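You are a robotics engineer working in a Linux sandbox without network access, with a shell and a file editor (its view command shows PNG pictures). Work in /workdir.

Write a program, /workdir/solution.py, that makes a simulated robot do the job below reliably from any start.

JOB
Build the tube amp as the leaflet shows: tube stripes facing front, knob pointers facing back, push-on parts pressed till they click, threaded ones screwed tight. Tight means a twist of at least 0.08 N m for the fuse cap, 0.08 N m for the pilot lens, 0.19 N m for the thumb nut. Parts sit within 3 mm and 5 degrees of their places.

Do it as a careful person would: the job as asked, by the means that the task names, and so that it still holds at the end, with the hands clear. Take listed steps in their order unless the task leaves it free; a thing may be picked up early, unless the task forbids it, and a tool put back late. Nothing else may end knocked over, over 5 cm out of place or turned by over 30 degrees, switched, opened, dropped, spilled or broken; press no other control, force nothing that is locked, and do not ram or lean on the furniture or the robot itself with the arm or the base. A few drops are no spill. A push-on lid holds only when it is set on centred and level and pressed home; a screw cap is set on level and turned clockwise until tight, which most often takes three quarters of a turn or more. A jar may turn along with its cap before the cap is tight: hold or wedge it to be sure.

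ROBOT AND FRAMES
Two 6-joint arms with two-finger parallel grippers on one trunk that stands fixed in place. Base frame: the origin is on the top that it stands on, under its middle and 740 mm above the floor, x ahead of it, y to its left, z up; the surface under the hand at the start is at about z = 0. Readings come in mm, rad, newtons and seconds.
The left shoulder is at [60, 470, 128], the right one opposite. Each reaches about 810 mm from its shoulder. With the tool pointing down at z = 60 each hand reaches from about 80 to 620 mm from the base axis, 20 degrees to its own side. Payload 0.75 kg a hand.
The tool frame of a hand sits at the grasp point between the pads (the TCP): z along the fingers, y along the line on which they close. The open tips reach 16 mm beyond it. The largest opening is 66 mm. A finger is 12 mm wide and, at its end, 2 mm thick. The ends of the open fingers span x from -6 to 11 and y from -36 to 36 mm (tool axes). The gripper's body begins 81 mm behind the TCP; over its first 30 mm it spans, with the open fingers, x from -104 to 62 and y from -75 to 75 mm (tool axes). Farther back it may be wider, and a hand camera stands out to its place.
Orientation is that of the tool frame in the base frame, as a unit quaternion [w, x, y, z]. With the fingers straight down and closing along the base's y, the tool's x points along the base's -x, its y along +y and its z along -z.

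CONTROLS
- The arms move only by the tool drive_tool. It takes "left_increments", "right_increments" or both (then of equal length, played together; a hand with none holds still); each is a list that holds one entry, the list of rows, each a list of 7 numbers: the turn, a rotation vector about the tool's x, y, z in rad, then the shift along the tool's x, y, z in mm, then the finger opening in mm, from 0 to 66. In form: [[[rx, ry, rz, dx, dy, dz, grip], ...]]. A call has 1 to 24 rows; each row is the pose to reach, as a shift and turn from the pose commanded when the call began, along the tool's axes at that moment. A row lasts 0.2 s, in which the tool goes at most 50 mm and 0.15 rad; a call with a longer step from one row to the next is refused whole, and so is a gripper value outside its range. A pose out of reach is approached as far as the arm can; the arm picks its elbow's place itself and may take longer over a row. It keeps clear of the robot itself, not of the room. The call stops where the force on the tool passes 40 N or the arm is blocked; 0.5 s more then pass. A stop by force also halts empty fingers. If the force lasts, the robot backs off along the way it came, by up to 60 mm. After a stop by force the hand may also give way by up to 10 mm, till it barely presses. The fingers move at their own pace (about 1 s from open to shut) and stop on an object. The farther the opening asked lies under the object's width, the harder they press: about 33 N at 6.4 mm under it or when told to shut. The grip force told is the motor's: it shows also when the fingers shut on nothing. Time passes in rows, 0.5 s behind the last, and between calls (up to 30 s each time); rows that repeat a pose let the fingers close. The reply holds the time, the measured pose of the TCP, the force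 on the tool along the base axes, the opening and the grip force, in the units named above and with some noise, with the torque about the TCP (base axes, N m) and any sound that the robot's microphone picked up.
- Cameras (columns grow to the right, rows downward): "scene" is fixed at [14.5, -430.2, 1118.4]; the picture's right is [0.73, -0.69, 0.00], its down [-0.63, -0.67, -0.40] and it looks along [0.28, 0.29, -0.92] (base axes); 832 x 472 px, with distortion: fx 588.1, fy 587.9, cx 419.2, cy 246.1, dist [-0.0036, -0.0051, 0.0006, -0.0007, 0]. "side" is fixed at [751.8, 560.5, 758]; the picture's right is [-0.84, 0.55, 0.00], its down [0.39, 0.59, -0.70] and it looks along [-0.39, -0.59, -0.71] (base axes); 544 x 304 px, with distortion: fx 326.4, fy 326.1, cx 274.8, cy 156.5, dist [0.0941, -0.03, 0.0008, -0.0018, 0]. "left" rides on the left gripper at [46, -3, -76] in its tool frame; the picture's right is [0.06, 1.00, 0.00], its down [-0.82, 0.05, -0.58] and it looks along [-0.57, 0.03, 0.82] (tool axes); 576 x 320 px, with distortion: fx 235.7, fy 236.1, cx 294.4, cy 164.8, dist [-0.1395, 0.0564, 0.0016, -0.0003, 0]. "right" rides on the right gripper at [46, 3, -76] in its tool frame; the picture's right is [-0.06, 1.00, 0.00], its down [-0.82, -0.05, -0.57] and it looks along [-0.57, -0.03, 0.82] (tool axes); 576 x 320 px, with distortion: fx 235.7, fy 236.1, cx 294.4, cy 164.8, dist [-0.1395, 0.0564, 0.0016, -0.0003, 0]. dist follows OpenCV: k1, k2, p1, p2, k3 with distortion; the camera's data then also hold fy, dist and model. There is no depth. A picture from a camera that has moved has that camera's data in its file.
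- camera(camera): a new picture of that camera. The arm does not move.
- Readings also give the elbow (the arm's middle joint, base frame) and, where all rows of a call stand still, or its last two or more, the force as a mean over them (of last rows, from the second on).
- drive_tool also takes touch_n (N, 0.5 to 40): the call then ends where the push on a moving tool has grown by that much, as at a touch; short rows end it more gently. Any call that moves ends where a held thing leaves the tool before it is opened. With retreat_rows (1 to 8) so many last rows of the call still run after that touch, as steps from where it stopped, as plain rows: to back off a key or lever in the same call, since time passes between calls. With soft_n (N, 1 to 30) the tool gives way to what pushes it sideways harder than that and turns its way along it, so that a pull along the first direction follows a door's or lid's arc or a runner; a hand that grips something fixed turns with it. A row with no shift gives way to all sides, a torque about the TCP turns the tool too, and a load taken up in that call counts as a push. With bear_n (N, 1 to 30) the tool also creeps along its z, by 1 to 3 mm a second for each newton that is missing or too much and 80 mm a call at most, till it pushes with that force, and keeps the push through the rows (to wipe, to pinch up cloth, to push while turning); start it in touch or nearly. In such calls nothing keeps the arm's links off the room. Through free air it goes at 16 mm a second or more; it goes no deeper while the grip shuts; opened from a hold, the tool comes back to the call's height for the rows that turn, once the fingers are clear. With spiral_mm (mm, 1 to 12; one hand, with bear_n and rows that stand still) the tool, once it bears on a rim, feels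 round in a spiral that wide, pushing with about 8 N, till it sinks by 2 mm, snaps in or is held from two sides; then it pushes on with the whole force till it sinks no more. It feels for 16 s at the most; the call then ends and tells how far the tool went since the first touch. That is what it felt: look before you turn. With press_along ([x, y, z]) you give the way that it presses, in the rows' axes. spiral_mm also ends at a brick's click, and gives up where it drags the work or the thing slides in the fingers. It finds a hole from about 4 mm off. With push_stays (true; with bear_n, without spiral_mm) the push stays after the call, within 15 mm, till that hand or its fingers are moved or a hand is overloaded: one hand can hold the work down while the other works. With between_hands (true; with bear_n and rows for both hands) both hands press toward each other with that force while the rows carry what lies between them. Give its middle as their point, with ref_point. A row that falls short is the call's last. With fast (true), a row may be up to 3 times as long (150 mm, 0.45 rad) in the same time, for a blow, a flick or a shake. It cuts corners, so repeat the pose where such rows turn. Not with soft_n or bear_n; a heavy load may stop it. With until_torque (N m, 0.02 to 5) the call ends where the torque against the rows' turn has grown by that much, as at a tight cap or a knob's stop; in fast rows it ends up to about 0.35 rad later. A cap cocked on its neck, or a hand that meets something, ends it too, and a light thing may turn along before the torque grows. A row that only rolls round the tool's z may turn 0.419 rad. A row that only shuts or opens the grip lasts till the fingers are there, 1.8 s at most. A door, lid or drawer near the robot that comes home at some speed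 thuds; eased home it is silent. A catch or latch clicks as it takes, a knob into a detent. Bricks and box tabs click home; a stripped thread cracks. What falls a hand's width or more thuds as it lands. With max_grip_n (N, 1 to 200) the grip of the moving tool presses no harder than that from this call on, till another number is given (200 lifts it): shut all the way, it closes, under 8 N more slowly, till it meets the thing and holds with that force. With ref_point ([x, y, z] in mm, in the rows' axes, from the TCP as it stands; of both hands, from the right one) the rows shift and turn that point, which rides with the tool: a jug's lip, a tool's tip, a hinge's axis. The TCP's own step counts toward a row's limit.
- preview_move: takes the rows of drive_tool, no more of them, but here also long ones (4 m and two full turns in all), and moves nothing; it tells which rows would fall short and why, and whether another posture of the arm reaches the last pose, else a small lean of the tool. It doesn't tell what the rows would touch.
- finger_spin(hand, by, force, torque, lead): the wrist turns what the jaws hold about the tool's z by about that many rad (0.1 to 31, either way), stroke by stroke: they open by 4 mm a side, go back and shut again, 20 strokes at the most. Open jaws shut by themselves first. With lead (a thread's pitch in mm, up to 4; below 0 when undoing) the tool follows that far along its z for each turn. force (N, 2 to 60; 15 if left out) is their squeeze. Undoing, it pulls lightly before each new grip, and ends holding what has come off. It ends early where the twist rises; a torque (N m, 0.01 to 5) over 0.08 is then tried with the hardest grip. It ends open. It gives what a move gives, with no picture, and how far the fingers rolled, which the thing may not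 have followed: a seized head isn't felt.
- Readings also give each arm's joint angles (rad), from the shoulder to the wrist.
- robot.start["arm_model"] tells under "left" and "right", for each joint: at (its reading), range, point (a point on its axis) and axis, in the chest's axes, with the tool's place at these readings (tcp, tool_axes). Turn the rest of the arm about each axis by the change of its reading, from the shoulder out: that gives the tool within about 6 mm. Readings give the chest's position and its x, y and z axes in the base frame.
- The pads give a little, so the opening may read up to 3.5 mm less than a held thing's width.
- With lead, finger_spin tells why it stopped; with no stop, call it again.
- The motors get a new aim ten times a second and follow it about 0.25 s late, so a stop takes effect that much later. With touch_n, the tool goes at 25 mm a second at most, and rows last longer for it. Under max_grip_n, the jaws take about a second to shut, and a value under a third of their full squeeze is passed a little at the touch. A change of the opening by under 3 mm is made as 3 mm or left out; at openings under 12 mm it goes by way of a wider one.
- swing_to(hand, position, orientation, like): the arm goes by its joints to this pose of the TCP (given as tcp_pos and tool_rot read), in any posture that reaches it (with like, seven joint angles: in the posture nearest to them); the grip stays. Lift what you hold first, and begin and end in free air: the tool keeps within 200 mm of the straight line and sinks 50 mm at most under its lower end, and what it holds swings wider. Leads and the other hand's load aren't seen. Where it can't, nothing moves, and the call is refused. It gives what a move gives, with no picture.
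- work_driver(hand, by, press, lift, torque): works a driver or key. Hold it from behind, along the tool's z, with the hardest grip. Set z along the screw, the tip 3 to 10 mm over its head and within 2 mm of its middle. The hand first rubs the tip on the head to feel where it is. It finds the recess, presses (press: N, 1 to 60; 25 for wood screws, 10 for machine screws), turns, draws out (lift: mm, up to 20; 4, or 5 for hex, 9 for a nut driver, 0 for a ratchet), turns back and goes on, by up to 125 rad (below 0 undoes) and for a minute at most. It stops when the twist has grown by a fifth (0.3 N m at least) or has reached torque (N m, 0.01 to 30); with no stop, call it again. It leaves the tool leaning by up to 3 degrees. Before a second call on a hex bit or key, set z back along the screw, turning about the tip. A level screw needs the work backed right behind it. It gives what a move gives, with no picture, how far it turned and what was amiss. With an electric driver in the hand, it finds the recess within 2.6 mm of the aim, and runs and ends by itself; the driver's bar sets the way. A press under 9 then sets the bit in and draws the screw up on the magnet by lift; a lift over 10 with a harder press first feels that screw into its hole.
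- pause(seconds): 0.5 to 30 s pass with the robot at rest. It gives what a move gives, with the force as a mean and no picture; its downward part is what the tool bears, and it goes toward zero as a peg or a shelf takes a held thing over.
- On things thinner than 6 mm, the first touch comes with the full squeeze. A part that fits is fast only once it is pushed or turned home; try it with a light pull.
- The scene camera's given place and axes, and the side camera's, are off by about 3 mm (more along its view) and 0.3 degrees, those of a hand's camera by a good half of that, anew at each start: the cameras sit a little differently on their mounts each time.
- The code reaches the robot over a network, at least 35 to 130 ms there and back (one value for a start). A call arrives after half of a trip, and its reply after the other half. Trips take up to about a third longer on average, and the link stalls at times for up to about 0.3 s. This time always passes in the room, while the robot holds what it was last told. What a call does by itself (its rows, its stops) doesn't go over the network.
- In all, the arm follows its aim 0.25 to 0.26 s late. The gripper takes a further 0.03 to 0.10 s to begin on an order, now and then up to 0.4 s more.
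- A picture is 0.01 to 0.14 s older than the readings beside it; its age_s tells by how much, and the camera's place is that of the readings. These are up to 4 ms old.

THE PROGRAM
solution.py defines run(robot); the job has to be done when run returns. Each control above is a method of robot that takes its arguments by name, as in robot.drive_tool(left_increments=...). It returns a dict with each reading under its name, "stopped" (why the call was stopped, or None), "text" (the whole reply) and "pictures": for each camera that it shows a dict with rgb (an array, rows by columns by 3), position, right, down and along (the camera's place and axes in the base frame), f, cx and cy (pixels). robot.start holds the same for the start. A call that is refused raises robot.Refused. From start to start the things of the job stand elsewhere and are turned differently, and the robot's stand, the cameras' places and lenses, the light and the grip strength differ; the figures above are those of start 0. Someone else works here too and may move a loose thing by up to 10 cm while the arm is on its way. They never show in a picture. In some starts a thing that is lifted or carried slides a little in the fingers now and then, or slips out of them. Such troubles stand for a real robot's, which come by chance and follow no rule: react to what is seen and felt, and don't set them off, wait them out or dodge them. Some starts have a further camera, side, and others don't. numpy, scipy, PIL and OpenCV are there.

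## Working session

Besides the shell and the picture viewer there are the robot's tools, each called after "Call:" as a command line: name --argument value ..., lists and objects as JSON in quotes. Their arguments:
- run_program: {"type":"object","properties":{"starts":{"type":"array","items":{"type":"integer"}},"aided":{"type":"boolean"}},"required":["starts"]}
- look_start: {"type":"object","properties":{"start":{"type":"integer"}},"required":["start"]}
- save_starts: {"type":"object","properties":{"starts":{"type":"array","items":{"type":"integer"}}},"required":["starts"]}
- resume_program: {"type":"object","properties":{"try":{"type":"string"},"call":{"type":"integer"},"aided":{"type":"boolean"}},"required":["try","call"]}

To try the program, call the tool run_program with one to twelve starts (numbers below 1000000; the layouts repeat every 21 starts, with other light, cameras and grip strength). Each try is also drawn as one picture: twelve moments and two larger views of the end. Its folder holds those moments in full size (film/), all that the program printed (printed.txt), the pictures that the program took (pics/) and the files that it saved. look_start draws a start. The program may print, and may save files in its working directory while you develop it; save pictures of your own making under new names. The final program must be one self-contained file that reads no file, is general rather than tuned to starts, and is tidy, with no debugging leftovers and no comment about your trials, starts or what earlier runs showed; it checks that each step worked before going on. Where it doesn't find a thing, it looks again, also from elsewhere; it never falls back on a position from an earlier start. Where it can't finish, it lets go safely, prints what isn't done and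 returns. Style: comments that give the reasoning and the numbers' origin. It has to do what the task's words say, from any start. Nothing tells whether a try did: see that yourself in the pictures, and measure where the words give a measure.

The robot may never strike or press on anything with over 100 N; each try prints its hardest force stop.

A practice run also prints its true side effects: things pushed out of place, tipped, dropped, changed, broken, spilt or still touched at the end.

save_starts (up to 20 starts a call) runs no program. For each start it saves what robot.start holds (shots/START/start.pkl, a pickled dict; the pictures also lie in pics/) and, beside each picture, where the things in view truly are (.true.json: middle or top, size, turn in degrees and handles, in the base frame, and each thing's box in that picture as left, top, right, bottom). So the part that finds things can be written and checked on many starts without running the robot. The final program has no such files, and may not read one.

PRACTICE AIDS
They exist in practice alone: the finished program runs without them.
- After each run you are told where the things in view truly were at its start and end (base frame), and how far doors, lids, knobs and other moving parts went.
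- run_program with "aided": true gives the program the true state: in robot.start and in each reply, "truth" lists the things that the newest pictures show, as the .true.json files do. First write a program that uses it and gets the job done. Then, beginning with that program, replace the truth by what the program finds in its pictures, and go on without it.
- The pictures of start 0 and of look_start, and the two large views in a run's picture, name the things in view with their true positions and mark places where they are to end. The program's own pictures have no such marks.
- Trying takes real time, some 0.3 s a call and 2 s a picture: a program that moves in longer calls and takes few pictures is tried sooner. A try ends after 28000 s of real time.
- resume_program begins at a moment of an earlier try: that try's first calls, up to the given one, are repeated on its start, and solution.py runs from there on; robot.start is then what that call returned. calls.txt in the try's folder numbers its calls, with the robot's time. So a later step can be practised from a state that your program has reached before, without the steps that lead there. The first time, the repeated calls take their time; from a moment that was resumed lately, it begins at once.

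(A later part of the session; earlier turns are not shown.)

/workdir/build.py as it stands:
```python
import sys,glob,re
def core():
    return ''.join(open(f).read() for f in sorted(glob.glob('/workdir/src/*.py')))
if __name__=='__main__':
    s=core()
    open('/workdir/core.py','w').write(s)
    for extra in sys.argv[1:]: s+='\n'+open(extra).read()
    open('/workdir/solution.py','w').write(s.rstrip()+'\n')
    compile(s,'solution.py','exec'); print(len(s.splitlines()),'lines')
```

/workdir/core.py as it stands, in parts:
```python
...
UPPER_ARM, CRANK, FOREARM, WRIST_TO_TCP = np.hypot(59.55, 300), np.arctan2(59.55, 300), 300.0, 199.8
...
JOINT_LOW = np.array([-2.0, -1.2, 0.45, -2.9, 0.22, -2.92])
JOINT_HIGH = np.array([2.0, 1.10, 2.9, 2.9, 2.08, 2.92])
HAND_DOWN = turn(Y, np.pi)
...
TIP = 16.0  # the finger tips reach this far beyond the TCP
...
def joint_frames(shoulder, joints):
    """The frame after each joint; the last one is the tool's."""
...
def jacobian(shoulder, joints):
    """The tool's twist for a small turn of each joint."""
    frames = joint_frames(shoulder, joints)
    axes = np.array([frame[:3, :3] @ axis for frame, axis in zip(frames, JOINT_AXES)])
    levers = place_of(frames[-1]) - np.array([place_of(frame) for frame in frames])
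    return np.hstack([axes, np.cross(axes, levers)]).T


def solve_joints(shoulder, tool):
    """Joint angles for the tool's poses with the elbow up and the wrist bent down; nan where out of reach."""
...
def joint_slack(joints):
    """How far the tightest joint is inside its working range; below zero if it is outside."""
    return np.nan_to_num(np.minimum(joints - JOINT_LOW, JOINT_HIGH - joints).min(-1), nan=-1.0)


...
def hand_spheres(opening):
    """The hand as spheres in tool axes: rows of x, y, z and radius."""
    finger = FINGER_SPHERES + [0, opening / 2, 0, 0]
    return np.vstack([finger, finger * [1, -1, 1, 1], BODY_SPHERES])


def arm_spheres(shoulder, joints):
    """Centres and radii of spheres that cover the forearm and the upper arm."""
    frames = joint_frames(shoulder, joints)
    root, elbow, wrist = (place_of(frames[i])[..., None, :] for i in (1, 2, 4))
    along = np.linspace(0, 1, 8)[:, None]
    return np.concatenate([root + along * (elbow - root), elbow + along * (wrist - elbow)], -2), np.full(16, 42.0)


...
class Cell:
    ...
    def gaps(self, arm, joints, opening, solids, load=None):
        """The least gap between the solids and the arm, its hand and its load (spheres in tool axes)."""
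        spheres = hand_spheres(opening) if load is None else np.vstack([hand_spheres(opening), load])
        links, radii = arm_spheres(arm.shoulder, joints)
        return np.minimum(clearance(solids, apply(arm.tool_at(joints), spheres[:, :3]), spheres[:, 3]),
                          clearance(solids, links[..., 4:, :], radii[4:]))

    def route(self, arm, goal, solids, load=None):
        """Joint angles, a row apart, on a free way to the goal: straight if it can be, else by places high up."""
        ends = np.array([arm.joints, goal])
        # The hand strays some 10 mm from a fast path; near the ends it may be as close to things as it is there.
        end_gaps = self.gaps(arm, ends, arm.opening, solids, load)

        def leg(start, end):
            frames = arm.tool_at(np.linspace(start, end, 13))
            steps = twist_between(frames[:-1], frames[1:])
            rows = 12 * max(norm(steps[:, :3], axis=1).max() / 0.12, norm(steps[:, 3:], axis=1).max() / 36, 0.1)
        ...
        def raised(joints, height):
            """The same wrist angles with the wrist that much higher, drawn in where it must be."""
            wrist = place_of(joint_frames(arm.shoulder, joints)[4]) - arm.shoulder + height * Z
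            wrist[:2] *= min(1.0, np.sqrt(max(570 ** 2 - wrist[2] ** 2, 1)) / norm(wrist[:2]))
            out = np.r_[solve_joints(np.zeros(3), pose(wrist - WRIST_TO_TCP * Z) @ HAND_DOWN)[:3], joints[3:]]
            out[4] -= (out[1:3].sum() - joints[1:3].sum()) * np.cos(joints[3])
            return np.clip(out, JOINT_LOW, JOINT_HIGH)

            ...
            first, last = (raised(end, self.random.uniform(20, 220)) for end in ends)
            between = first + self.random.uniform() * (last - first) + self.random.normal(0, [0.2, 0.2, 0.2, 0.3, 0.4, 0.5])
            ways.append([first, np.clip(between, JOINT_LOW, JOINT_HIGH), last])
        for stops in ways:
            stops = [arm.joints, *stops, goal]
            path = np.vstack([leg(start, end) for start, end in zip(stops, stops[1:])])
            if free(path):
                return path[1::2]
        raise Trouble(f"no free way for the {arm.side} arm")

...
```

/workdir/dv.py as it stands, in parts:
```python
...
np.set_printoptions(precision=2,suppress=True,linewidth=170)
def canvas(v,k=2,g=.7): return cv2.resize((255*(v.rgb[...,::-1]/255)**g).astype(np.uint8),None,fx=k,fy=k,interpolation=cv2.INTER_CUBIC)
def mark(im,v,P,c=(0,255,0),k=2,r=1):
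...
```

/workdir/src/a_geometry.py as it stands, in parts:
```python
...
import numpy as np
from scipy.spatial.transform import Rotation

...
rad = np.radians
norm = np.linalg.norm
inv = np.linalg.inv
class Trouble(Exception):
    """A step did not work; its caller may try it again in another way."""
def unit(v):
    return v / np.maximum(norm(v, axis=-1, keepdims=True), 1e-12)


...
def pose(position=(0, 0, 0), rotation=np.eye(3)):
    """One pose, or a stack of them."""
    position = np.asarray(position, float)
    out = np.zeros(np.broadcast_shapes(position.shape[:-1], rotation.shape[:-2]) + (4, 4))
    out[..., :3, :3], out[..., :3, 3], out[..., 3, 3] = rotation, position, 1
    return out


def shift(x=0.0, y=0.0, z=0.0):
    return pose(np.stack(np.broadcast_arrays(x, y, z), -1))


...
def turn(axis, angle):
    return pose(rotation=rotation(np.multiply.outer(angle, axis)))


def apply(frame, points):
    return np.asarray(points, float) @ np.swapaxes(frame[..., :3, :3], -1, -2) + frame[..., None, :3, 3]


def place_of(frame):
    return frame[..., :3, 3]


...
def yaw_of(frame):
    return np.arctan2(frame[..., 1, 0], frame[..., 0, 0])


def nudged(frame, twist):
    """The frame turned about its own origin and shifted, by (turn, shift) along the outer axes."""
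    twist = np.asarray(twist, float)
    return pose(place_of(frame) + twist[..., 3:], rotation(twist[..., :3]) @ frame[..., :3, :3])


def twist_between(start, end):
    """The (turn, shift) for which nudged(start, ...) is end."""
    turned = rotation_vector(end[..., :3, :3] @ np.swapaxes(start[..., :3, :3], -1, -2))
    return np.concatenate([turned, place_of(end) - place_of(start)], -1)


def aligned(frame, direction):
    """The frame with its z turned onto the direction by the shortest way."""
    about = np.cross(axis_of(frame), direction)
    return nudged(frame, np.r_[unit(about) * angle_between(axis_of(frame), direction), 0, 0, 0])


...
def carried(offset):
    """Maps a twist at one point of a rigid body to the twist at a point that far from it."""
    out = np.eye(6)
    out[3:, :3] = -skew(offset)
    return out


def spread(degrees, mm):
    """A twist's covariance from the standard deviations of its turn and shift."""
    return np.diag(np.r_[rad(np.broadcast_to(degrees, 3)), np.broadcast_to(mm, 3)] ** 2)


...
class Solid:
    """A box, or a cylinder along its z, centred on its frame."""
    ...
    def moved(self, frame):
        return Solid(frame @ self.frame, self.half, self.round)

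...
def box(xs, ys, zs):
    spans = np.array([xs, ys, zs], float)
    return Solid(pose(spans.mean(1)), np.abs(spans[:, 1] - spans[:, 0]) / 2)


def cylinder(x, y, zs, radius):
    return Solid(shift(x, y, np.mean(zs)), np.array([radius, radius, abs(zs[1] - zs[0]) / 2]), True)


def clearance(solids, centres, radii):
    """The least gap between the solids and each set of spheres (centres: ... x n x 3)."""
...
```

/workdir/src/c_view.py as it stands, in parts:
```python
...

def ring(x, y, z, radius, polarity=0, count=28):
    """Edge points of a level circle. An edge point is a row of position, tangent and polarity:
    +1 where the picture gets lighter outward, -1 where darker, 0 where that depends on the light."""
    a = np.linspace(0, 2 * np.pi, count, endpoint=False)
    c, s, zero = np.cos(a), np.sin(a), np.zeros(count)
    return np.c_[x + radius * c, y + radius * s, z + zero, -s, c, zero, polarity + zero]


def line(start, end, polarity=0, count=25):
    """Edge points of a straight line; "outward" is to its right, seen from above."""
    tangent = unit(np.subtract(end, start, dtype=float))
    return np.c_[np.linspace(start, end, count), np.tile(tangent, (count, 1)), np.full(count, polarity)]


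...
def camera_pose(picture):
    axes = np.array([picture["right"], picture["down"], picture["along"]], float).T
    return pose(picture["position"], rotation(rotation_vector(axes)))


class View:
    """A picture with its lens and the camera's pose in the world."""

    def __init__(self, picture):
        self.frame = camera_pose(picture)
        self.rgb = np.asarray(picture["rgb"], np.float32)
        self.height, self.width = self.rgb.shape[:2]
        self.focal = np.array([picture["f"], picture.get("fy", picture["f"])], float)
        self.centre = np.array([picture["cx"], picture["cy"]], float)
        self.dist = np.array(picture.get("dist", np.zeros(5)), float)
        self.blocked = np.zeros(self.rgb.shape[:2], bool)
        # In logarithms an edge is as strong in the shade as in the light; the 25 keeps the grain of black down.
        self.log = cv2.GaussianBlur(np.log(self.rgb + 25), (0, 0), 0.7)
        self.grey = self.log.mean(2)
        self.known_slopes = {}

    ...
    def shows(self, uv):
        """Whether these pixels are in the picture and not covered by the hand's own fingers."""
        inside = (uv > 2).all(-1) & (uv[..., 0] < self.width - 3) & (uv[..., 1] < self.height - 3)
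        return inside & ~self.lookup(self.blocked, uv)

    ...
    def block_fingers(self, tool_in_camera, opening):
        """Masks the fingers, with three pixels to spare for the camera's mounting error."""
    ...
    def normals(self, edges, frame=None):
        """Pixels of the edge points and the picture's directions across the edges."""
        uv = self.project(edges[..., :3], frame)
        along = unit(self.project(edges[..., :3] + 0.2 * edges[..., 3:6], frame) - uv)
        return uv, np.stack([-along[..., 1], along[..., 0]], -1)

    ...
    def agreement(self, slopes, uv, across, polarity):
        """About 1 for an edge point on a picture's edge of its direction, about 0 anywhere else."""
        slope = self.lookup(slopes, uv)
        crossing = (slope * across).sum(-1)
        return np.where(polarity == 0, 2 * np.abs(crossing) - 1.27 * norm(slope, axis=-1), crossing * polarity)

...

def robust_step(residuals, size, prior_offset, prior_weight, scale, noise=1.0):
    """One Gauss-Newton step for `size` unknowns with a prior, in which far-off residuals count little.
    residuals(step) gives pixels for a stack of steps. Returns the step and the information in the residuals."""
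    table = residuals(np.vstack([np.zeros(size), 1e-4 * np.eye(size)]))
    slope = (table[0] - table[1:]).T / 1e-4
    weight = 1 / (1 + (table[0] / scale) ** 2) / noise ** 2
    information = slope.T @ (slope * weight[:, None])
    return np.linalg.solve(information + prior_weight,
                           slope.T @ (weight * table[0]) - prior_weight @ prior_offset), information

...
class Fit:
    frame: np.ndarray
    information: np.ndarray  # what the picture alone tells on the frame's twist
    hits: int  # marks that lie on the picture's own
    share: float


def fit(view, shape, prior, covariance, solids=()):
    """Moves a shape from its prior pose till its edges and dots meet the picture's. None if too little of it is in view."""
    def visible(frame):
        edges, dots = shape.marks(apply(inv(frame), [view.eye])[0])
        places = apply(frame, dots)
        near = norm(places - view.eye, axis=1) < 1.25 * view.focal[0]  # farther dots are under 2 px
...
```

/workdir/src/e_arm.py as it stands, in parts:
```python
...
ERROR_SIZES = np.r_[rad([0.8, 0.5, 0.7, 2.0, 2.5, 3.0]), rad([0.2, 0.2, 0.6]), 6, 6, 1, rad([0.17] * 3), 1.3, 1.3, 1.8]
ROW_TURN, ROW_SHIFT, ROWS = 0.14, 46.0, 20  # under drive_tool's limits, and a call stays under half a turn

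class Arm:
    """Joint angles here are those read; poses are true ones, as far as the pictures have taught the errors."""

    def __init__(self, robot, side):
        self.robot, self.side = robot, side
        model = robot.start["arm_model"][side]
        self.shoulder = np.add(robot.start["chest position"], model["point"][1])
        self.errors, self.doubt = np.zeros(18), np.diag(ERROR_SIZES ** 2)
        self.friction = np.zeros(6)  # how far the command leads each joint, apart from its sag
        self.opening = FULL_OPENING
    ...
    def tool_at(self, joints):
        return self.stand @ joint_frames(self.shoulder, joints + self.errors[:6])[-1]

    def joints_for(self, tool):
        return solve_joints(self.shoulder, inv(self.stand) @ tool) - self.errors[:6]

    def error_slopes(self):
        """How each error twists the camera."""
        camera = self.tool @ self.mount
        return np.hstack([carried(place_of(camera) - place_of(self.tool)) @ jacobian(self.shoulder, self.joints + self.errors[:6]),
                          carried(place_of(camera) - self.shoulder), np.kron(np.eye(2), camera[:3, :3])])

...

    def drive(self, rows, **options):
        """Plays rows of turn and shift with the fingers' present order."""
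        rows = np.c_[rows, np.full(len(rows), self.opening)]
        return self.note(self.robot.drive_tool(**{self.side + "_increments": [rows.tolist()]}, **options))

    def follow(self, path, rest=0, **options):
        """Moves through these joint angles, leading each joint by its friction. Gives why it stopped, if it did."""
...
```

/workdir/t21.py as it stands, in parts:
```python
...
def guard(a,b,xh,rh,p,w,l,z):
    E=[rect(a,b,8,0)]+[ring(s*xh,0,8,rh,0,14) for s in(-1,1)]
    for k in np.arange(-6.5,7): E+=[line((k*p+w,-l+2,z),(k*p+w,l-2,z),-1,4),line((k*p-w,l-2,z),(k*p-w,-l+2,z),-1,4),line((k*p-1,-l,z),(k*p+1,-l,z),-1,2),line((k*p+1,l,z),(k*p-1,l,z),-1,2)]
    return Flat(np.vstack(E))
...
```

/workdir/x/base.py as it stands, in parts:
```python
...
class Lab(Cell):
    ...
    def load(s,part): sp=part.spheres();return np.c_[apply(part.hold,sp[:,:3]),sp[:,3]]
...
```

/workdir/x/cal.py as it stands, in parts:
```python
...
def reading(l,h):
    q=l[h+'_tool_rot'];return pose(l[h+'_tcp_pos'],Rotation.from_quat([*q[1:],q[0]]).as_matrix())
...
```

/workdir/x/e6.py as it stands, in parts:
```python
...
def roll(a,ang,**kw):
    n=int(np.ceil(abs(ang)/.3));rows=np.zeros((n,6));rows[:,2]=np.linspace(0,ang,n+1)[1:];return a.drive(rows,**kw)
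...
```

View /workdir/v/a.png

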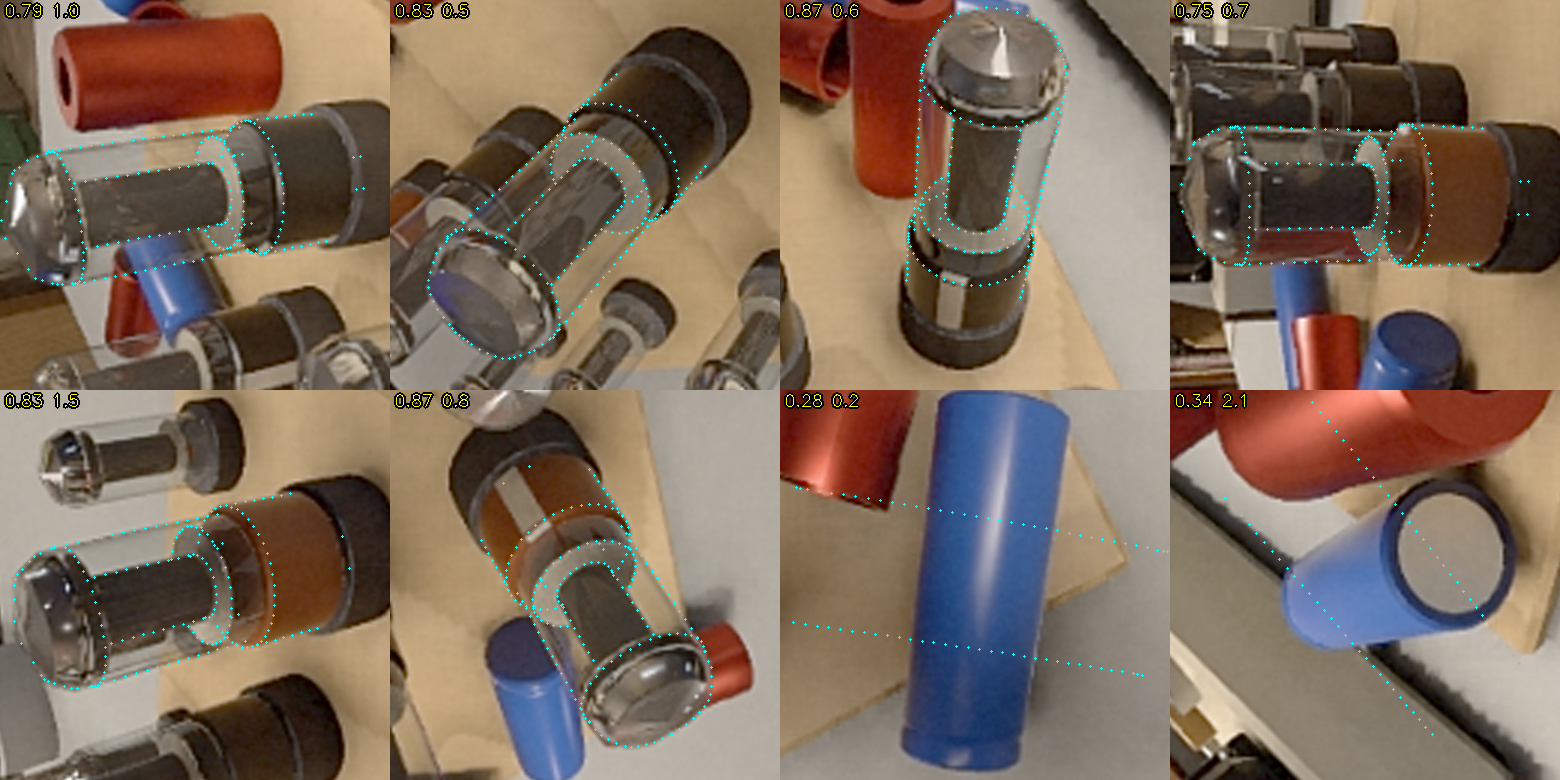

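```bash
cd /workdir && rm src/d_chassis.py src/d_parts.py && cat > src/d_shapes.py <<'E'
# ------------------------------------------------------------------------------------------------
# What the things look like
# ------------------------------------------------------------------------------------------------
# All sizes come from fitting these models to close hand-camera pictures taken from many sides.

class Printed:
    """A shape whose edges and dots lie on its top, so that the same ones show from anywhere above."""

    def __init__(self, edges, dots=()):
        self.edges, self.dots = np.vstack(edges), np.reshape(dots, (-1, 3))

    def marks(self, eye):
        return self.edges, self.dots

    def sketches(self, frames, eye):
        return frames, self.edges[::1 + len(self.edges) // 150], np.zeros((0, 4))


class Turned:
    """A shape that is round about its z. Its origin is the middle of its lower end."""

    def __init__(self, outline, rims, bends=(), glass=None, paints=(), mark=()):
        """Outline, rims and bends are pairs of z and radius. The outline bounds what is opaque, from the
        bottom up. Rims always show as edges; bends, the soft corners of a dome, only where the sight grazes
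        them. Glass is a clear wall: z from, z to and radius. Paints are z, radius and colour of places on
        the surface. The mark is the edges of a stripe or pointer."""
        self.outline = np.array(outline, float)
        self.height = self.outline[-1, 0]
        self.walls = [(*low, *high) for low, high in zip(self.outline, self.outline[1:]) if high[0] - low[0] > 1.4]
        if glass:
            self.walls.append((glass[0], glass[2], glass[1], glass[2]))
        self.rims, self.bends = (np.vstack([np.zeros((0, 7))] + [ring(0, 0, z, r, 0, int(8 + 2.4 * r)) for z, r in circles])
                                 for circles in (rims, bends))
        self.mark = np.vstack([np.zeros((0, 7)), *mark])
        spots = np.array([(r * np.cos(a), r * np.sin(a), z, PAINTS.index(paint))
                          for z, r, paint in paints for a in rad([-50, -25, 0, 25, 50])])
        # For searching: a fixed number of edge points and painted spots, as seen from every 10 degrees of height.
        self.edge_table, self.spot_table = [], []
        for angle in rad(np.arange(5, 180, 10)):
            eye = 300 * (np.sin(angle) * X + np.cos(angle) * Z) + self.height / 2 * Z
            edges, shown = self.marks(eye)[0], ~self.covers(spots[:, :3], eye)
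            self.edge_table.append(edges[np.linspace(0, len(edges) - 1, 60).astype(int)])
            self.spot_table.append(np.c_[spots[:, :3], np.where(shown, spots[:, 3], -1)])
        self.edge_table, self.spot_table = np.array(self.edge_table), np.array(self.spot_table)

    def facing(self, points, eye, dz):
        """Above zero where the wall dz higher than each point is turned toward the eye."""
        z, radius = points[:, 2] + dz, np.hypot(points[:, 0], points[:, 1])
        slope = (np.interp(z + 0.01, *self.outline.T) - np.interp(z - 0.01, *self.outline.T)) / 0.02
        return (np.c_[points[:, :2], -slope * radius] * (eye - points)).sum(1)

    def covers(self, points, eye):
        """Whether the shape hides these points of its own from the eye."""
        ray = points[..., None, :] + unit(eye - points)[..., None, :] * np.geomspace(1, 70, 16)[:, None]
        radius = np.interp(ray[..., 2], *self.outline.T, left=0, right=0)
        return (np.hypot(ray[..., 0], ray[..., 1]) < radius - 0.2).any(-1)

    def marks(self, eye):
        """The edges that an eye at this place sees, and no dots."""
        grazed = self.facing(self.bends[:, :3], eye, -0.1) * self.facing(self.bends[:, :3], eye, 0.1) < 0
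        edges = [self.rims, self.bends[grazed]]
        for z0, r0, z1, r1 in self.walls:
            graze = (r0 + (r1 - r0) / (z1 - z0) * (eye[2] - z0)) / np.hypot(*eye[:2])
            for side in (-1, 1) * int(abs(graze) < 1):
                a = np.arctan2(eye[1], eye[0]) + side * np.arccos(graze)
                out, count = np.array([np.cos(a), np.sin(a), 0]), int(np.ceil((z1 - z0) / 2.5))
                edges.append(line(r0 * out + z0 * Z, r1 * out + z1 * Z, 0, 2 * count + 1)[1::2])
        edges = np.vstack(edges)
        return edges[~self.covers(edges[:, :3], eye)], np.zeros((0, 3))

    def sketches(self, frames, eye):
        """The frames turned to face the eye, and the tabled edges and spots for each."""
        x, y, z = np.einsum("ni,nij->jn", eye - place_of(frames), frames[:, :3, :3])
        row = np.minimum(np.arctan2(np.hypot(x, y), z - self.height / 2) // rad(10), 17).astype(int)
        return frames @ turn(Z, np.arctan2(y, x)), self.edge_table[row], self.spot_table[row]


def rectangle(x, y, z, polarity=0, count=25, corner=6):
    """Edge points of a level rectangle with these half sides, without its corners."""
    corners = np.array([(-x, -y, z), (x, -y, z), (x, y, z), (-x, y, z)], float)
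    return np.vstack([line(a + corner * unit(b - a), b - corner * unit(b - a), polarity, count)
                      for a, b in zip(corners, np.roll(corners, -1, 0))])


# The chassis's frame lies on the table under the middle octal socket; x runs to the right and y to the back.
PLATE = 56.0
FUSE_AT, LENS_AT = (-155.0, -82.0), (157.0, -82.0)
KNOBS_AT = [(x, -72.0) for x in (34.0, 73.0, 112.0)]
SMALL_AT = [(x, -60.0) for x in (-104.0, -58.0, -12.0)]
CLAMPS_AT = [(x, 74.0) for x in (-29.0, 29.0)]
OCTALS_AT = [(x, 0.0) for x in (-58.0, 0.0, 58.0)]
POSTS_AT = [(x, 0.0) for x in (-104.0, 104.0)]
FUSE_TOP, LENS_TOP, SHAFT_TOP, SMALL_TOP, CLAMP_TOP, OCTAL_TOP = 79.0, 66.0, 70.0, 64.5, 68.0, 71.0
POST_TOP, STUD_TOP = 160.0, 180.0

CHASSIS = Printed(
    [ring(*at, OCTAL_TOP - 0.55, 17.8, 0, 40) for at in OCTALS_AT]
    + [ring(*at, SMALL_TOP, 12.1, -1) for at in SMALL_AT] + [ring(*at, SMALL_TOP - 1, 6.2, 1, 20) for at in SMALL_AT]
    + [ring(*at, CLAMP_TOP, 15.7, 1, 36) for at in CLAMPS_AT]
    + [ring(*FUSE_AT, FUSE_TOP, 8.9, 0, 20), ring(*LENS_AT, LENS_TOP - 0.4, 10, 0, 20), ring(*LENS_AT, LENS_TOP, 7.5, 0, 20),
       line((-178.8, 105, 53.5), (-178.8, -105, 53.5), -1), line((178.8, -105, 53.5), (178.8, 105, 53.5), -1),
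       line((170, 110.1, 52), (-170, 110.1, 52), -1, 40), line((-170, -110.1, 52), (170, -110.1, 52), -1, 40)],
    # Printed dots round the knob shafts, and the octal sockets' pin holes but for the two beside the keyway.
    [(x + 16.2 * np.sin(a), y + 16.2 * np.cos(a), PLATE) for x, y in KNOBS_AT for a in rad(np.arange(-135, 136, 27))]
    + [(x + 8.9 * np.cos(a), y + 8.9 * np.sin(a), OCTAL_TOP) for x, y in OCTALS_AT for a in rad(np.arange(-22.5, 203, 45))])
CHASSIS_BODY = box((-184, 184), (-110, 110), (0, PLATE))
CHASSIS_FITTINGS = (
    [box((side * 88, side * 171), (63, 96), (PLATE, PLATE + 62)) for side in (-1, 1)]
    + [box((side * 99, side * 160), (50, 108), (PLATE, PLATE + 54)) for side in (-1, 1)]
    + [cylinder(*at, (PLATE, POST_TOP), 7) for at in POSTS_AT] + [cylinder(*at, (POST_TOP, STUD_TOP), 3) for at in POSTS_AT]
    + [cylinder(*at, (PLATE, OCTAL_TOP), 18) for at in OCTALS_AT] + [cylinder(*at, (PLATE, SMALL_TOP), 12) for at in SMALL_AT]
    + [cylinder(*at, (PLATE, CLAMP_TOP), 18) for at in CLAMPS_AT] + [cylinder(*at, (PLATE, SHAFT_TOP), 3) for at in KNOBS_AT]
    + [cylinder(*FUSE_AT, (PLATE, FUSE_TOP), 9), cylinder(*LENS_AT, (PLATE, LENS_TOP), 10)])

# Two boards hold the parts: one has rings for the tubes, the other rings for fuse and lens and rests for the guard.
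BOARD_TOP = 8.0
BOARD_BODY = box((-126, 126), (-99, 99), (0, BOARD_TOP))
SMALL_RINGS, BIG_RINGS = ([(x, y) for y in (-62.0, 0.0, 62.0)] for x in (-96.0, -32.0))
FUSE_RING, LENS_RING = (90.0, 68.0), (90.0, 12.0)
TUBE_BOARD = Printed([rectangle(126, 99, BOARD_TOP, 0, 30)] + [ring(*at, 16, 13.3, 1, 12) for at in SMALL_RINGS]
                     + [ring(*at, 23.5, 18, 1, 12) for at in BIG_RINGS])
TUBE_BOARD_FITTINGS = [cylinder(*at, (0, 16), 13.5) for at in SMALL_RINGS] + [cylinder(*at, (0, 23.5), 18) for at in BIG_RINGS]
KNOB_BOARD = Printed([rectangle(126, 99, BOARD_TOP, 0, 30), ring(*FUSE_RING, 30, 8.9, 0, 20), ring(*FUSE_RING, 30, 3.7, 0, 10),
                      ring(*LENS_RING, 16, 10.4, 0, 20), ring(*LENS_RING, 16, 6.4, 0, 14)])
KNOB_BOARD_FITTINGS = ([cylinder(*FUSE_RING, (0, 30), 9), cylinder(*LENS_RING, (0, 16), 10.5)]
                       + [box((x - 6, x + 6), (-90, -30), (0, 20)) for x in (-65, 65)])


def octal_tube(height, base):
    """A big tube: spigot, base with its stripe, and in the glass a mica disc, the anode and a mirror dome."""
    dome = [(height - 8, 13.4), (height - 4, 11.2)]
    return Turned([(0, 4), (14, 4), (14, 15.8), (34, 15.8), (34, 4), (42, 4), (42, 13), (42.6, 13), (42.6, 7),
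                   (height - 12.3, 7), (height - 12.3, 14.2), *dome, (height + 0.8, 0)],
                  [(14, 15.8), (34, 15.8), (42.6, 13), (42.6, 7), (height - 12.3, 14.2)], dome, (34, height - 11, 14.3),
                  [(20, 15.8, base), (28, 15.8, base), (52, 7, "dark"), (height - 22, 7, "dark")],
                  [line((3.1, -16.1, 17), (3.1, -16.1, 32), -1, 10), line((-3.1, -16.1, 32), (-3.1, -16.1, 17), -1, 10)])


LENS_DOME = [(20.3, 8.3), (22.7, 6.9), (24.1, 3.9)]
SMALL_DOME = [(46.4, 10), (50.8, 7.6)]
SHAPES = {
    "fuse cap": Turned([(0, 3), (21.3, 3), (21.3, 12.1), (35, 12.1)], [(0, 3), (3.8, 3), (17, 3), (21.3, 12.1), (35, 12.1)],
                       paints=[(25, 12.1, "grey"), (31, 12.1, "grey"), (35, 6, "grey")]),
    "pilot lens": Turned([(0, 6), (7, 6), (7, 11.7), (18, 11.7), (18, 9.1), *LENS_DOME, (24.6, 0)],
                         [(0, 6), (7, 11.7), (18, 11.7), (18, 9.1)], LENS_DOME, paints=[(*at, "green") for at in LENS_DOME]),
    "knob": Turned([(0, 12.5), (2, 12.5), (2, 10.9), (18, 10.3)], [(1, 12.5), (18, 10.3)],
                   paints=[(1, 12.5, "dark"), (7, 10.7, "dark"), (13, 10.5, "dark"), (18, 7, "grey")],
                   mark=[line((1.2, 1, 18), (1.2, 9, 18), -1, 10), line((-1.2, 9, 18), (-1.2, 1, 18), -1, 10)]),
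    "small tube": Turned([(0, 1), (14, 1), (14, 9.3), (14.5, 9.3), (14.5, 5.1), (43.6, 5.1), (43.6, 10.3), *SMALL_DOME, (54.7, 0)],
                         [(14.5, 9.3), (14.5, 5.1), (43.6, 10.3)], SMALL_DOME, (7, 45, 10.5),
                         [(z, 5.1, "dark") for z in (19, 26, 33)] + [(52.5, 4, "grey")]),
    "shield": Turned([(0, 14.8), (10, 14.8), (13, 14.3), (60.2, 14.3), (62, 13)], [(0, 14.8), (0, 13.5), (62, 13), (62, 6.7)],
                     [(60.2, 14.3)], paints=[(z, 14.3, "red") for z in (15, 31, 47)] + [(62, 10, "red")]),
    "capacitor": Turned([(0, 13), (1, 14), (75, 14), (76, 13)], [(76, 11.5)], [(0, 13), (1, 14), (75, 14), (76, 13)],
                        paints=[(z, 14, "blue") for z in (15, 38, 61)] + [(0, 6, "blue"), (76, 6, "grey")]),
    "power tube": octal_tube(92, "dark"),
    "rectifier": octal_tube(84, "orange"),
    "guard": Printed([rectangle(118, 23, 8, 0, 20)] + [ring(x, 0, 8, 3.6, 0, 14) for x in (-104, 104)]
                     + [line((x + 2.6 * side, -14 * side, 8.4), (x + 2.6 * side, 14 * side, 8.4), -1, 4)
                        for x in np.arange(-78, 79, 12) for side in (-1, 1)]),
    "thumb nut": Turned([(0, 7), (4, 7), (4, 12.8), (14, 12.8)], [(4, 12.8), (14, 12.8), (14, 3.1)],
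                        paints=[(9, 12.8, "brass"), (14, 10, "brass"), (14, 6, "brass")]),
}


E
python3 - <<'E'
s=open('/workdir/src/c_view.py').read()
s=s.replace('''def ring(x, y, z''','''PAINTS = ("red", "blue", "green", "orange", "brass", "grey", "dark")


def ring(x, y, z''')
s=s.replace('''def robust_step(''','''def likeness(view, shape, frames, blur):
    """For each of a stack of poses: how well the shape's edges agree with the picture's, and what share of them is in it."""
    frames, edges, _ = shape.sketches(frames, view.eye)
    uv, across = view.normals(edges, inv(frames) @ view.frame)
    return view.agreement(view.slopes(blur), uv, across, edges[..., 6]).mean(-1), view.shows(uv).mean(-1)


def robust_step(''')
open('/workdir/src/c_view.py','w').write(s)
E
cat > src/f_cell.py <<'E'
# ------------------------------------------------------------------------------------------------
# The work cell: what stands where, and ways through it
# ------------------------------------------------------------------------------------------------

TABLE = box((-150, 900), (-900, 900), (-100, 0))
# The leaflet stands at the table's far right and leans back by 30 degrees.
LEAFLET = box((0, 150), (-650, -190), (0, 310)).moved(shift(508) @ turn(Y, rad(30)))
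# The stretch of table that the arms can work on.
FIELD_X, FIELD_Y = (110, 570), (-560, 560)


def rod(start, end, radius):
    middle = aligned(pose(np.add(start, end) / 2), np.subtract(end, start))
    return Solid(middle, np.array([radius, radius, norm(np.subtract(end, start)) / 2]), True)


def grid(xs, ys, step):
    return np.stack(np.meshgrid(np.arange(xs[0], xs[1] + 1e-6, step), np.arange(ys[0], ys[1] + 1e-6, step), [0.0]), -1).reshape(-1, 3)


@dataclass(eq=False)
class Stand:
    """The chassis or a board: it stands flat on the table and may slide when it is pushed."""
    shape: Printed
    body: Solid
    fittings: list
    frame: np.ndarray = None

    def solids(self):
        return [] if self.frame is None else [solid.moved(self.frame) for solid in [self.body, *self.fittings]]

    def search(self, view, xs, ys):
        """Tries every place and turn within these bounds in one picture, then the best ones more finely."""
        def best(places, yaws, blur):
            results = []
            for yaw in yaws:
                frames = pose(places) @ turn(Z, yaw)
                score = likeness(view, self.shape, frames, blur)[0]
                results.append((score.max(), yaw, places[score.argmax()]))
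            return sorted(results, key=lambda result: -result[0])

        rough, near = best(grid(xs, ys, 8), rad(np.arange(0, 360, 4)), 2.0), grid((-8, 8), (-8, 8), 2)
        score, yaw, place = max((best(place + near, yaw + rad(np.arange(-3, 3.1)), 1.0)[0] for _, yaw, place in rough[:8]),
                                key=lambda result: result[0])
        self.frame = pose(place) @ turn(Z, yaw)
        return score


class Cell:
    def __init__(self, robot):
        self.robot = robot
        self.arms = [Arm(robot, side) for side in ("left", "right")]
        self.random = np.random.default_rng(1)
        # The scene camera's pole rises from the origin; each arm stands on a foot under its shoulder.
        self.furniture = [TABLE, LEAFLET, cylinder(0, 0, (0, 90), 55), rod((0, 0, 50), robot.start["pictures"]["scene"]["position"], 35)]
        self.furniture += [cylinder(*arm.shoulder[:2], zs, radius) for arm in self.arms for zs, radius in (((0, 25), 110), ((0, 130), 75))]
        self.chassis = Stand(CHASSIS, CHASSIS_BODY, CHASSIS_FITTINGS)
        self.boards = [Stand(TUBE_BOARD, BOARD_BODY, TUBE_BOARD_FITTINGS), Stand(KNOB_BOARD, BOARD_BODY, KNOB_BOARD_FITTINGS)]
        self.chassis_doubt = np.zeros((6, 6))  # at first the chassis defines the world; later it may have slid
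        self.parts = []
        self.unseen = [box(FIELD_X, FIELD_Y, (0, STUD_TOP))]  # room that may hold things not yet found

    def things(self, but=()):
        """The solids of all that stands on the table."""
        return [solid for thing in [self.chassis, *self.boards, *self.parts] if thing not in but for solid in thing.solids()]

    def solids(self, arm, but=()):
        """All that this arm must keep clear of."""
        other = self.arms[1 - self.arms.index(arm)]
        joints = [place_of(frame) for frame in joint_frames(other.shoulder, other.joints)]
        links = [rod(joints[1], joints[2], 50), rod(joints[2], joints[4], 50), box((-105, 65), (-78, 78), (-230, TIP)).moved(other.tool)]
        return self.furniture + self.unseen + links + self.things(but)

    def gaps(self, arm, joints, opening, solids, load=None):
        """The least gap between the solids and the arm, its hand and its load (spheres in tool axes)."""
        spheres = hand_spheres(opening) if load is None else np.vstack([hand_spheres(opening), load])
        links, radii = arm_spheres(arm.shoulder, joints)
        return np.minimum(clearance(solids, apply(arm.tool_at(joints), spheres[:, :3]), spheres[:, 3]),
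                          clearance(solids, links[..., 4:, :], radii[4:]))

    def route(self, arm, goal, solids, load=None):
        """Joint angles, a row apart, on a free way to the goal: straight if it can be, else by places high up."""
        ends, opening = np.array([arm.joints, goal]), max(arm.opening, arm.width)
        # The hand strays some 10 mm from a fast path; near the ends it may be as close to things as it is there.
        end_gaps = self.gaps(arm, ends, opening, solids, load)

        def leg(start, end):
            frames = arm.tool_at(np.linspace(start, end, 13))
            steps = twist_between(frames[:-1], frames[1:])
            rows = 12 * max(norm(steps[:, :3], axis=1).max() / 0.12, norm(steps[:, 3:], axis=1).max() / 36, 0.1)
            return np.linspace(start, end, 2 * int(np.ceil(rows)) + 1)[1:]

        def free(path):
            away = norm(place_of(arm.tool_at(path))[:, None] - place_of(arm.tool_at(ends)), axis=-1)
            needed = np.minimum((end_gaps - 2 + 0.25 * away).min(1), 22)
            return np.all(self.gaps(arm, path, opening, solids, load) >= needed)

        def raised(joints, height):
            """The same wrist angles with the wrist that much higher, drawn in where it must be."""
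            wrist = place_of(joint_frames(arm.shoulder, joints)[4]) - arm.shoulder + height * Z
            wrist[:2] *= min(1.0, np.sqrt(max(570 ** 2 - wrist[2] ** 2, 1)) / norm(wrist[:2]))
            out = np.r_[solve_joints(np.zeros(3), pose(wrist - WRIST_TO_TCP * Z) @ HAND_DOWN)[:3], joints[3:]]
            out[4] -= (out[1:3].sum() - joints[1:3].sum()) * np.cos(joints[3])
            return np.clip(out, JOINT_LOW, JOINT_HIGH)

        heights = sorted(itertools.product((0, 40, 90, 160), repeat=2), key=sum)
        ways = [[raised(end, height) for end, height in zip(ends, pair) if height] for pair in heights]
        for _ in range(60):
            first, last = (raised(end, self.random.uniform(20, 220)) for end in ends)
            between = first + self.random.uniform() * (last - first) + self.random.normal(0, [0.2, 0.2, 0.2, 0.3, 0.4, 0.5])
            ways.append([first, np.clip(between, JOINT_LOW, JOINT_HIGH), last])
        for stops in ways:
            stops = [arm.joints, *stops, goal]
            path = np.vstack([leg(start, end) for start, end in zip(stops, stops[1:])])
            if free(path):
                return path[1::2]
        raise Trouble(f"no free way for the {arm.side} arm")

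    def travel(self, arm, joints, load=None):
        stopped = arm.follow(self.route(arm, joints, self.solids(arm), load), rest=1)
        if stopped:
            raise Trouble(f"the {arm.side} arm was stopped on its way: {stopped}")

    def park(self, arm):
        """Beside its own foot an arm is out of the other's way and out of the scene camera's view of the table."""
        joints = arm.joints_for(shift(200, np.sign(arm.shoulder[1]) * 560, 300) @ HAND_DOWN)
        if np.abs(joints - arm.joints).max() > 0.15:
            self.travel(arm, joints)

    def viewpoints(self, arm, targets, distances, tilts, count=150):
        """Free postures that aim the hand's camera at one of the targets, from a distance and at an angle from
        straight above within these bounds. Gives their joint angles and camera poses."""
        n, random = 2000, self.random
        about = turn(Z, random.uniform(0, 2 * np.pi, n))
        cameras = about @ turn(Y, rad(random.uniform(*tilts, n))) @ turn(Z, random.uniform(0, 2 * np.pi, n)) @ HAND_DOWN
        aim = cameras[:, :3, :3] @ unit(np.array([0, -0.25, 1]))  # the fingers cover part of the picture's lower half
        cameras[:, :3, 3] = random.choice(np.reshape(targets, (-1, 3)), n) - aim * random.uniform(*distances, (n, 1))
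        joints = arm.joints_for(cameras @ inv(arm.mount))
        keep = np.flatnonzero(joint_slack(joints) > 0.03)[:3 * count]
        if len(keep):
            keep = keep[self.gaps(arm, joints[keep], arm.opening, self.solids(arm)) >= 18][:count]
        return joints[keep], cameras[keep]

    def look_from_best(self, arm, joints, merits):
        """Takes a picture from the posture of the highest merit, less a little for the way there."""
        for i in np.argsort(0.1 * np.abs(joints - arm.joints).max(1) - merits)[:4]:
            try:
                self.travel(arm, joints[i])
                return self.look(arm)
            except Trouble:
                continue
        raise Trouble(f"the {arm.side} arm finds no place to look from")

    def look(self, arm):
        """A picture by the hand's camera. Where it shows the chassis, that tells the arm's errors and
        how far the chassis has slid: a Kalman update of both."""
        view, chassis = arm.picture(), self.chassis

        def seen_through_errors():
            """The twist of the chassis that the picture would show for each error and each slide."""
            lever = carried(place_of(chassis.frame) - place_of(arm.tool @ arm.mount))
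            return np.hstack([-lever @ arm.error_slopes(), np.eye(6)]), lever

        slopes, lever = seen_through_errors()
        doubt, unmodelled = block_diag(arm.doubt, self.chassis_doubt), lever @ VIEW_ERROR @ lever.T
        prior = slopes @ doubt @ slopes.T + unmodelled
        found = fit(view, CHASSIS, chassis.frame, 2 * prior, self.things()[1:])
        # Right fits hit 60 to 90 percent of the marks, wrong ones under 40.
        view.tracked = found is not None and found.hits >= 40 and found.share >= 0.5
        if view.tracked:
            seen, noise = found.alone(chassis.frame, 2 * prior)
            noise += unmodelled + spread((0.25, 0.25, 0.05), 0.15)  # edges are never quite where a model has them
            seen, errors, frame, change = inv(view.frame) @ seen, arm.errors, chassis.frame, np.zeros(24)
            for _ in range(2):
                slopes, _ = seen_through_errors()
                gain = doubt @ slopes.T @ inv(slopes @ doubt @ slopes.T + noise)
                change = gain @ (twist_between(chassis.frame, arm.tool @ arm.mount @ seen) + slopes @ change)
                arm.errors, chassis.frame = errors + change[:18], nudged(frame, change[18:])
            doubt = (np.eye(24) - gain @ slopes) @ doubt
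            arm.doubt, self.chassis_doubt = doubt[:18, :18], doubt[18:, 18:]
            arm.locate(view)
        return view

    def calibrate(self, arm):
        """Looks at the chassis from the postures that tell most about the arm's errors. Gives the views."""
        targets = apply(self.chassis.frame, grid((-80, 100), (-70, 20), 10) + PLATE * Z)
        joints, _ = self.viewpoints(arm, targets, (170, 300), (0, 50))
        views = []
        while sum(view.tracked for view in views) < 7:  # after seven the next view is foreseen within 0.5 mm
            if len(views) > 14:
                raise Trouble(f"the {arm.side} camera does not make out the chassis")
            news = [np.linalg.slogdet(np.eye(6) + inv(4 * VIEW_ERROR) @ slopes @ arm.doubt @ slopes.T)[1]
                    for slopes in map(arm.error_slopes, joints)]
            views.append(self.look_from_best(arm, joints, 0.4 * np.array(news)))
            joints = joints[np.abs(joints - arm.joints).max(1) > 0.15]
        return views

    def survey(self, arm, points, times):
        """Takes pictures till those points that the arm can get into view have been seen so many times from near."""
        def sighted(camera):
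            """Marks the points that lie in the picture's upper part or between the fingers."""
            x, y, z = np.moveaxis((points - camera[..., None, :3, 3]) @ camera[..., :3, :3], -1, 0)
            steep = camera[..., None, 2, 3] > 0.62 * np.sqrt(x * x + y * y + z * z)
            return steep & (z < 380) & (y > -0.62 * z) & (np.abs(x) < 1.1 * z) & ((y < -0.12 * z) | (y < 0.6 * z) & (np.abs(x) < 0.25 * z))

        joints, cameras = self.viewpoints(arm, points, (230, 330), (0, 35), 300)
        sights, views = sighted(cameras), []
        wanted = times * sights.any(0).astype(float)
        while len(views) < 4 * times and len(joints) and (wanted > 0).mean() > 0.04:
            merits = (sights * wanted ** 2).sum(1)
            views.append(self.look_from_best(arm, joints, 3 * merits / merits.max()))
            wanted = np.maximum(wanted - sighted(views[-1].frame), 0)
            fresh = norm(place_of(cameras) - views[-1].eye, axis=1) > 70
            joints, cameras, sights = joints[fresh], cameras[fresh], sights[fresh]
        return views


E
python3 - <<'E'
s=open('/workdir/src/e_arm.py').read()
a=s.index('    def error_slopes(self):');b=s.index('    def drive(self')
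s=s[:a]+'''    def error_slopes(self, joints=None):
        """How each error twists the camera."""
        joints = self.joints if joints is None else joints
        tool = self.tool_at(joints)
        camera = tool @ self.mount
        return np.hstack([carried(place_of(camera) - place_of(tool)) @ jacobian(self.shoulder, joints + self.errors[:6]),
                          carried(place_of(camera) - self.shoulder), np.kron(np.eye(2), camera[:3, :3])])

    def picture(self):
        picture = self.robot.camera(camera=self.side)["pictures"][self.side]
        # The arm creeps on a little after a move, and the picture comes with the fresher reading.
        self.joints = solve_joints(self.shoulder, camera_pose(picture) @ inv(self.nominal_mount))
        view = View(picture, self.side)
        view.joints = self.joints
        view.block_fingers(inv(self.mount), self.width)
        self.locate(view)
        return view

    def locate(self, view):
        """Gives a view of this hand its pose, by the errors as they are known now."""
        view.frame = self.tool_at(view.joints) @ self.mount

'''+s[b:]
s=s.replace("ROW_TURN, ROW_SHIFT","VIEW_ERROR = spread(0.08, 0.25)  # what these errors leave unexplained of a camera's pose\nROW_TURN, ROW_SHIFT")
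open('/workdir/src/e_arm.py','w').write(s)
s=open('/workdir/src/c_view.py').read()
s=s.replace('''    def __init__(self, picture):
        self.frame = camera_pose(picture)
''','''    def __init__(self, picture, camera):
        self.camera, self.frame = camera, camera_pose(picture)
        self.joints, self.tracked = None, False  # for a hand's camera: its arm's posture, and whether it made out the chassis
''')
s=s.replace('''    share: float

''','''    share: float

    def alone(self, prior, covariance):
        """Takes the prior out of the fit again. Gives the pose that the picture alone speaks for, and its covariance."""
        noise = inv(self.information + 1e-3 * inv(covariance))
        return nudged(prior, noise @ (self.information + inv(covariance)) @ twist_between(prior, self.frame)), noise

''')
open('/workdir/src/c_view.py','w').write(s)
s=open('/workdir/src/a_geometry.py').read()
s=s.replace("from scipy.spatial","from scipy.linalg import block_diag\nfrom scipy.spatial")
open('/workdir/src/a_geometry.py','w').write(s)
E
cat > x/dev.py <<'E'

# ---- development wrapper: logs pictures and calls
import pickle,time
np.set_printoptions(precision=1,suppress=True,linewidth=200)
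LOG=[]
def things(r):
    t=r.get('truth');return t if isinstance(t,list) or t is None else t['things']
class Logged:
    def __init__(s,robot): s.r=robot;s.start=robot.start;s.n=0;s.last=robot.start
    def __getattr__(s,name):
        f=getattr(s.r,name)
        if name=='Refused': return f
        def call(**kw):
            r=f(**kw);s.n+=1
            if name=='camera': c=kw['camera'];LOG.append(dict(side=c,pic=r['pictures'][c],truth=things(r),call=s.n,width=s.last.get(c+'_width')))
            else: s.last=r
            return r
        return call
E
cat > x/s1.py <<'E'
def run(robot):
    robot=Logged(robot);c=Cell(robot);t=time.time();views=[]
    try:
        for a in c.arms: c.park(a)
        v=View(robot.camera(camera='scene')['pictures']['scene'],'scene')
        sc=[c.chassis.search(v,(180,480),(-200,120)),c.boards[0].search(v,(260,420),(160,340)),c.boards[1].search(v,(260,420),(-480,-320))]
        c.unseen=[box(FIELD_X,FIELD_Y,(0,110))]
        for a in c.arms:
            vs=c.calibrate(a);n=len(vs);s=np.sign(a.shoulder[1])
            pts=grid((130,550),sorted((s*20,s*540)),20);pts=pts[clearance([c.chassis.solids()[0],LEAFLET],pts[:,None],0)>0]
            vs+=c.survey(a,pts,3);c.park(a);views+=vs
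            for x in vs: a.locate(x)
            print(n,len(vs)-n,end=' | ')
        print(np.round(sc,2)*100,round(time.time()-t))
    finally:
        for l,x in zip(LOG[1:],views): l['frame']=x.frame;l['joints']=x.joints;l['tracked']=x.tracked
        pickle.dump(dict(log=LOG,start={k:x for k,x in robot.start.items()},err=[(a.errors,a.doubt) for a in c.arms],stands=[s.frame for s in [c.chassis,*c.boards]]),open('survey.pkl','wb'))
E
python3 build.py x/dev.py x/s1.py && sed -i 's/^def canvas/def _u(): pass\ndef canvas/' dv.py && cat > t22.py <<'E'
from dv import *
for run in('010_start0','010_start1','010_start9'):
    L=pickle.load(open(f'runs/{run}/log.pkl','rb'));l=[l for l in L if (l['side'] if isinstance(l,dict) else l[1])=='scene'][-1]
    v=View(l['pic'],'scene');t=time.time()
    S=[Stand(CHASSIS,0,0),Stand(TUBE_BOARD,0,0),Stand(KNOB_BOARD,0,0)]
    for s,b in zip(S,(((180,480),(-200,120)),((260,420),(160,340)),((260,420),(-480,-320)))): print(round(s.search(v,*b),2),place_of(s.frame),np.degrees(yaw_of(s.frame)).round(),end=' | ')
    print(time.time()-t)
E
python3 t22.py
```

```text
1038 linesTraceback (most recent call last):
  File "/workdir/t22.py", line 4, in <module>
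    v=View(l['pic'],'scene');t=time.time()
           ~^^^^^^^
TypeError: tuple indices must be integers or slices, not str
```

```bash
cd /workdir && sed -i "s/v=View(l\['pic'\],'scene')/v=View([x for x in l if isinstance(x,dict) and 'rgb' in x][0],'scene')/; s/if (l\['side'\] if isinstance(l,dict) else l\[1\])=='scene'/if any(isinstance(x,dict) and 'rgb' in x and x['rgb'].shape[0]>400 for x in l)/" t22.py && python3 t22.py
```

```text
0.65 [310. -44.   0.] 5.0 | 0.41 [340. 246.   0.] 0.0 | 0.49 [ 354. -396.    0.] -1.0 | 3.5507001876831055
0.63 [292. -82.   0.] -175.0 | 0.52 [334. 248.   0.] -3.0 | 0.51 [ 348. -390.    0.] 0.0 | 3.670064687728882
0.7 [318. -48.   0.] -169.0 | 0.51 [326. 244.   0.] 3.0 | 0.49 [ 340. -402.    0.] 0.0 | 3.813101053237915
```

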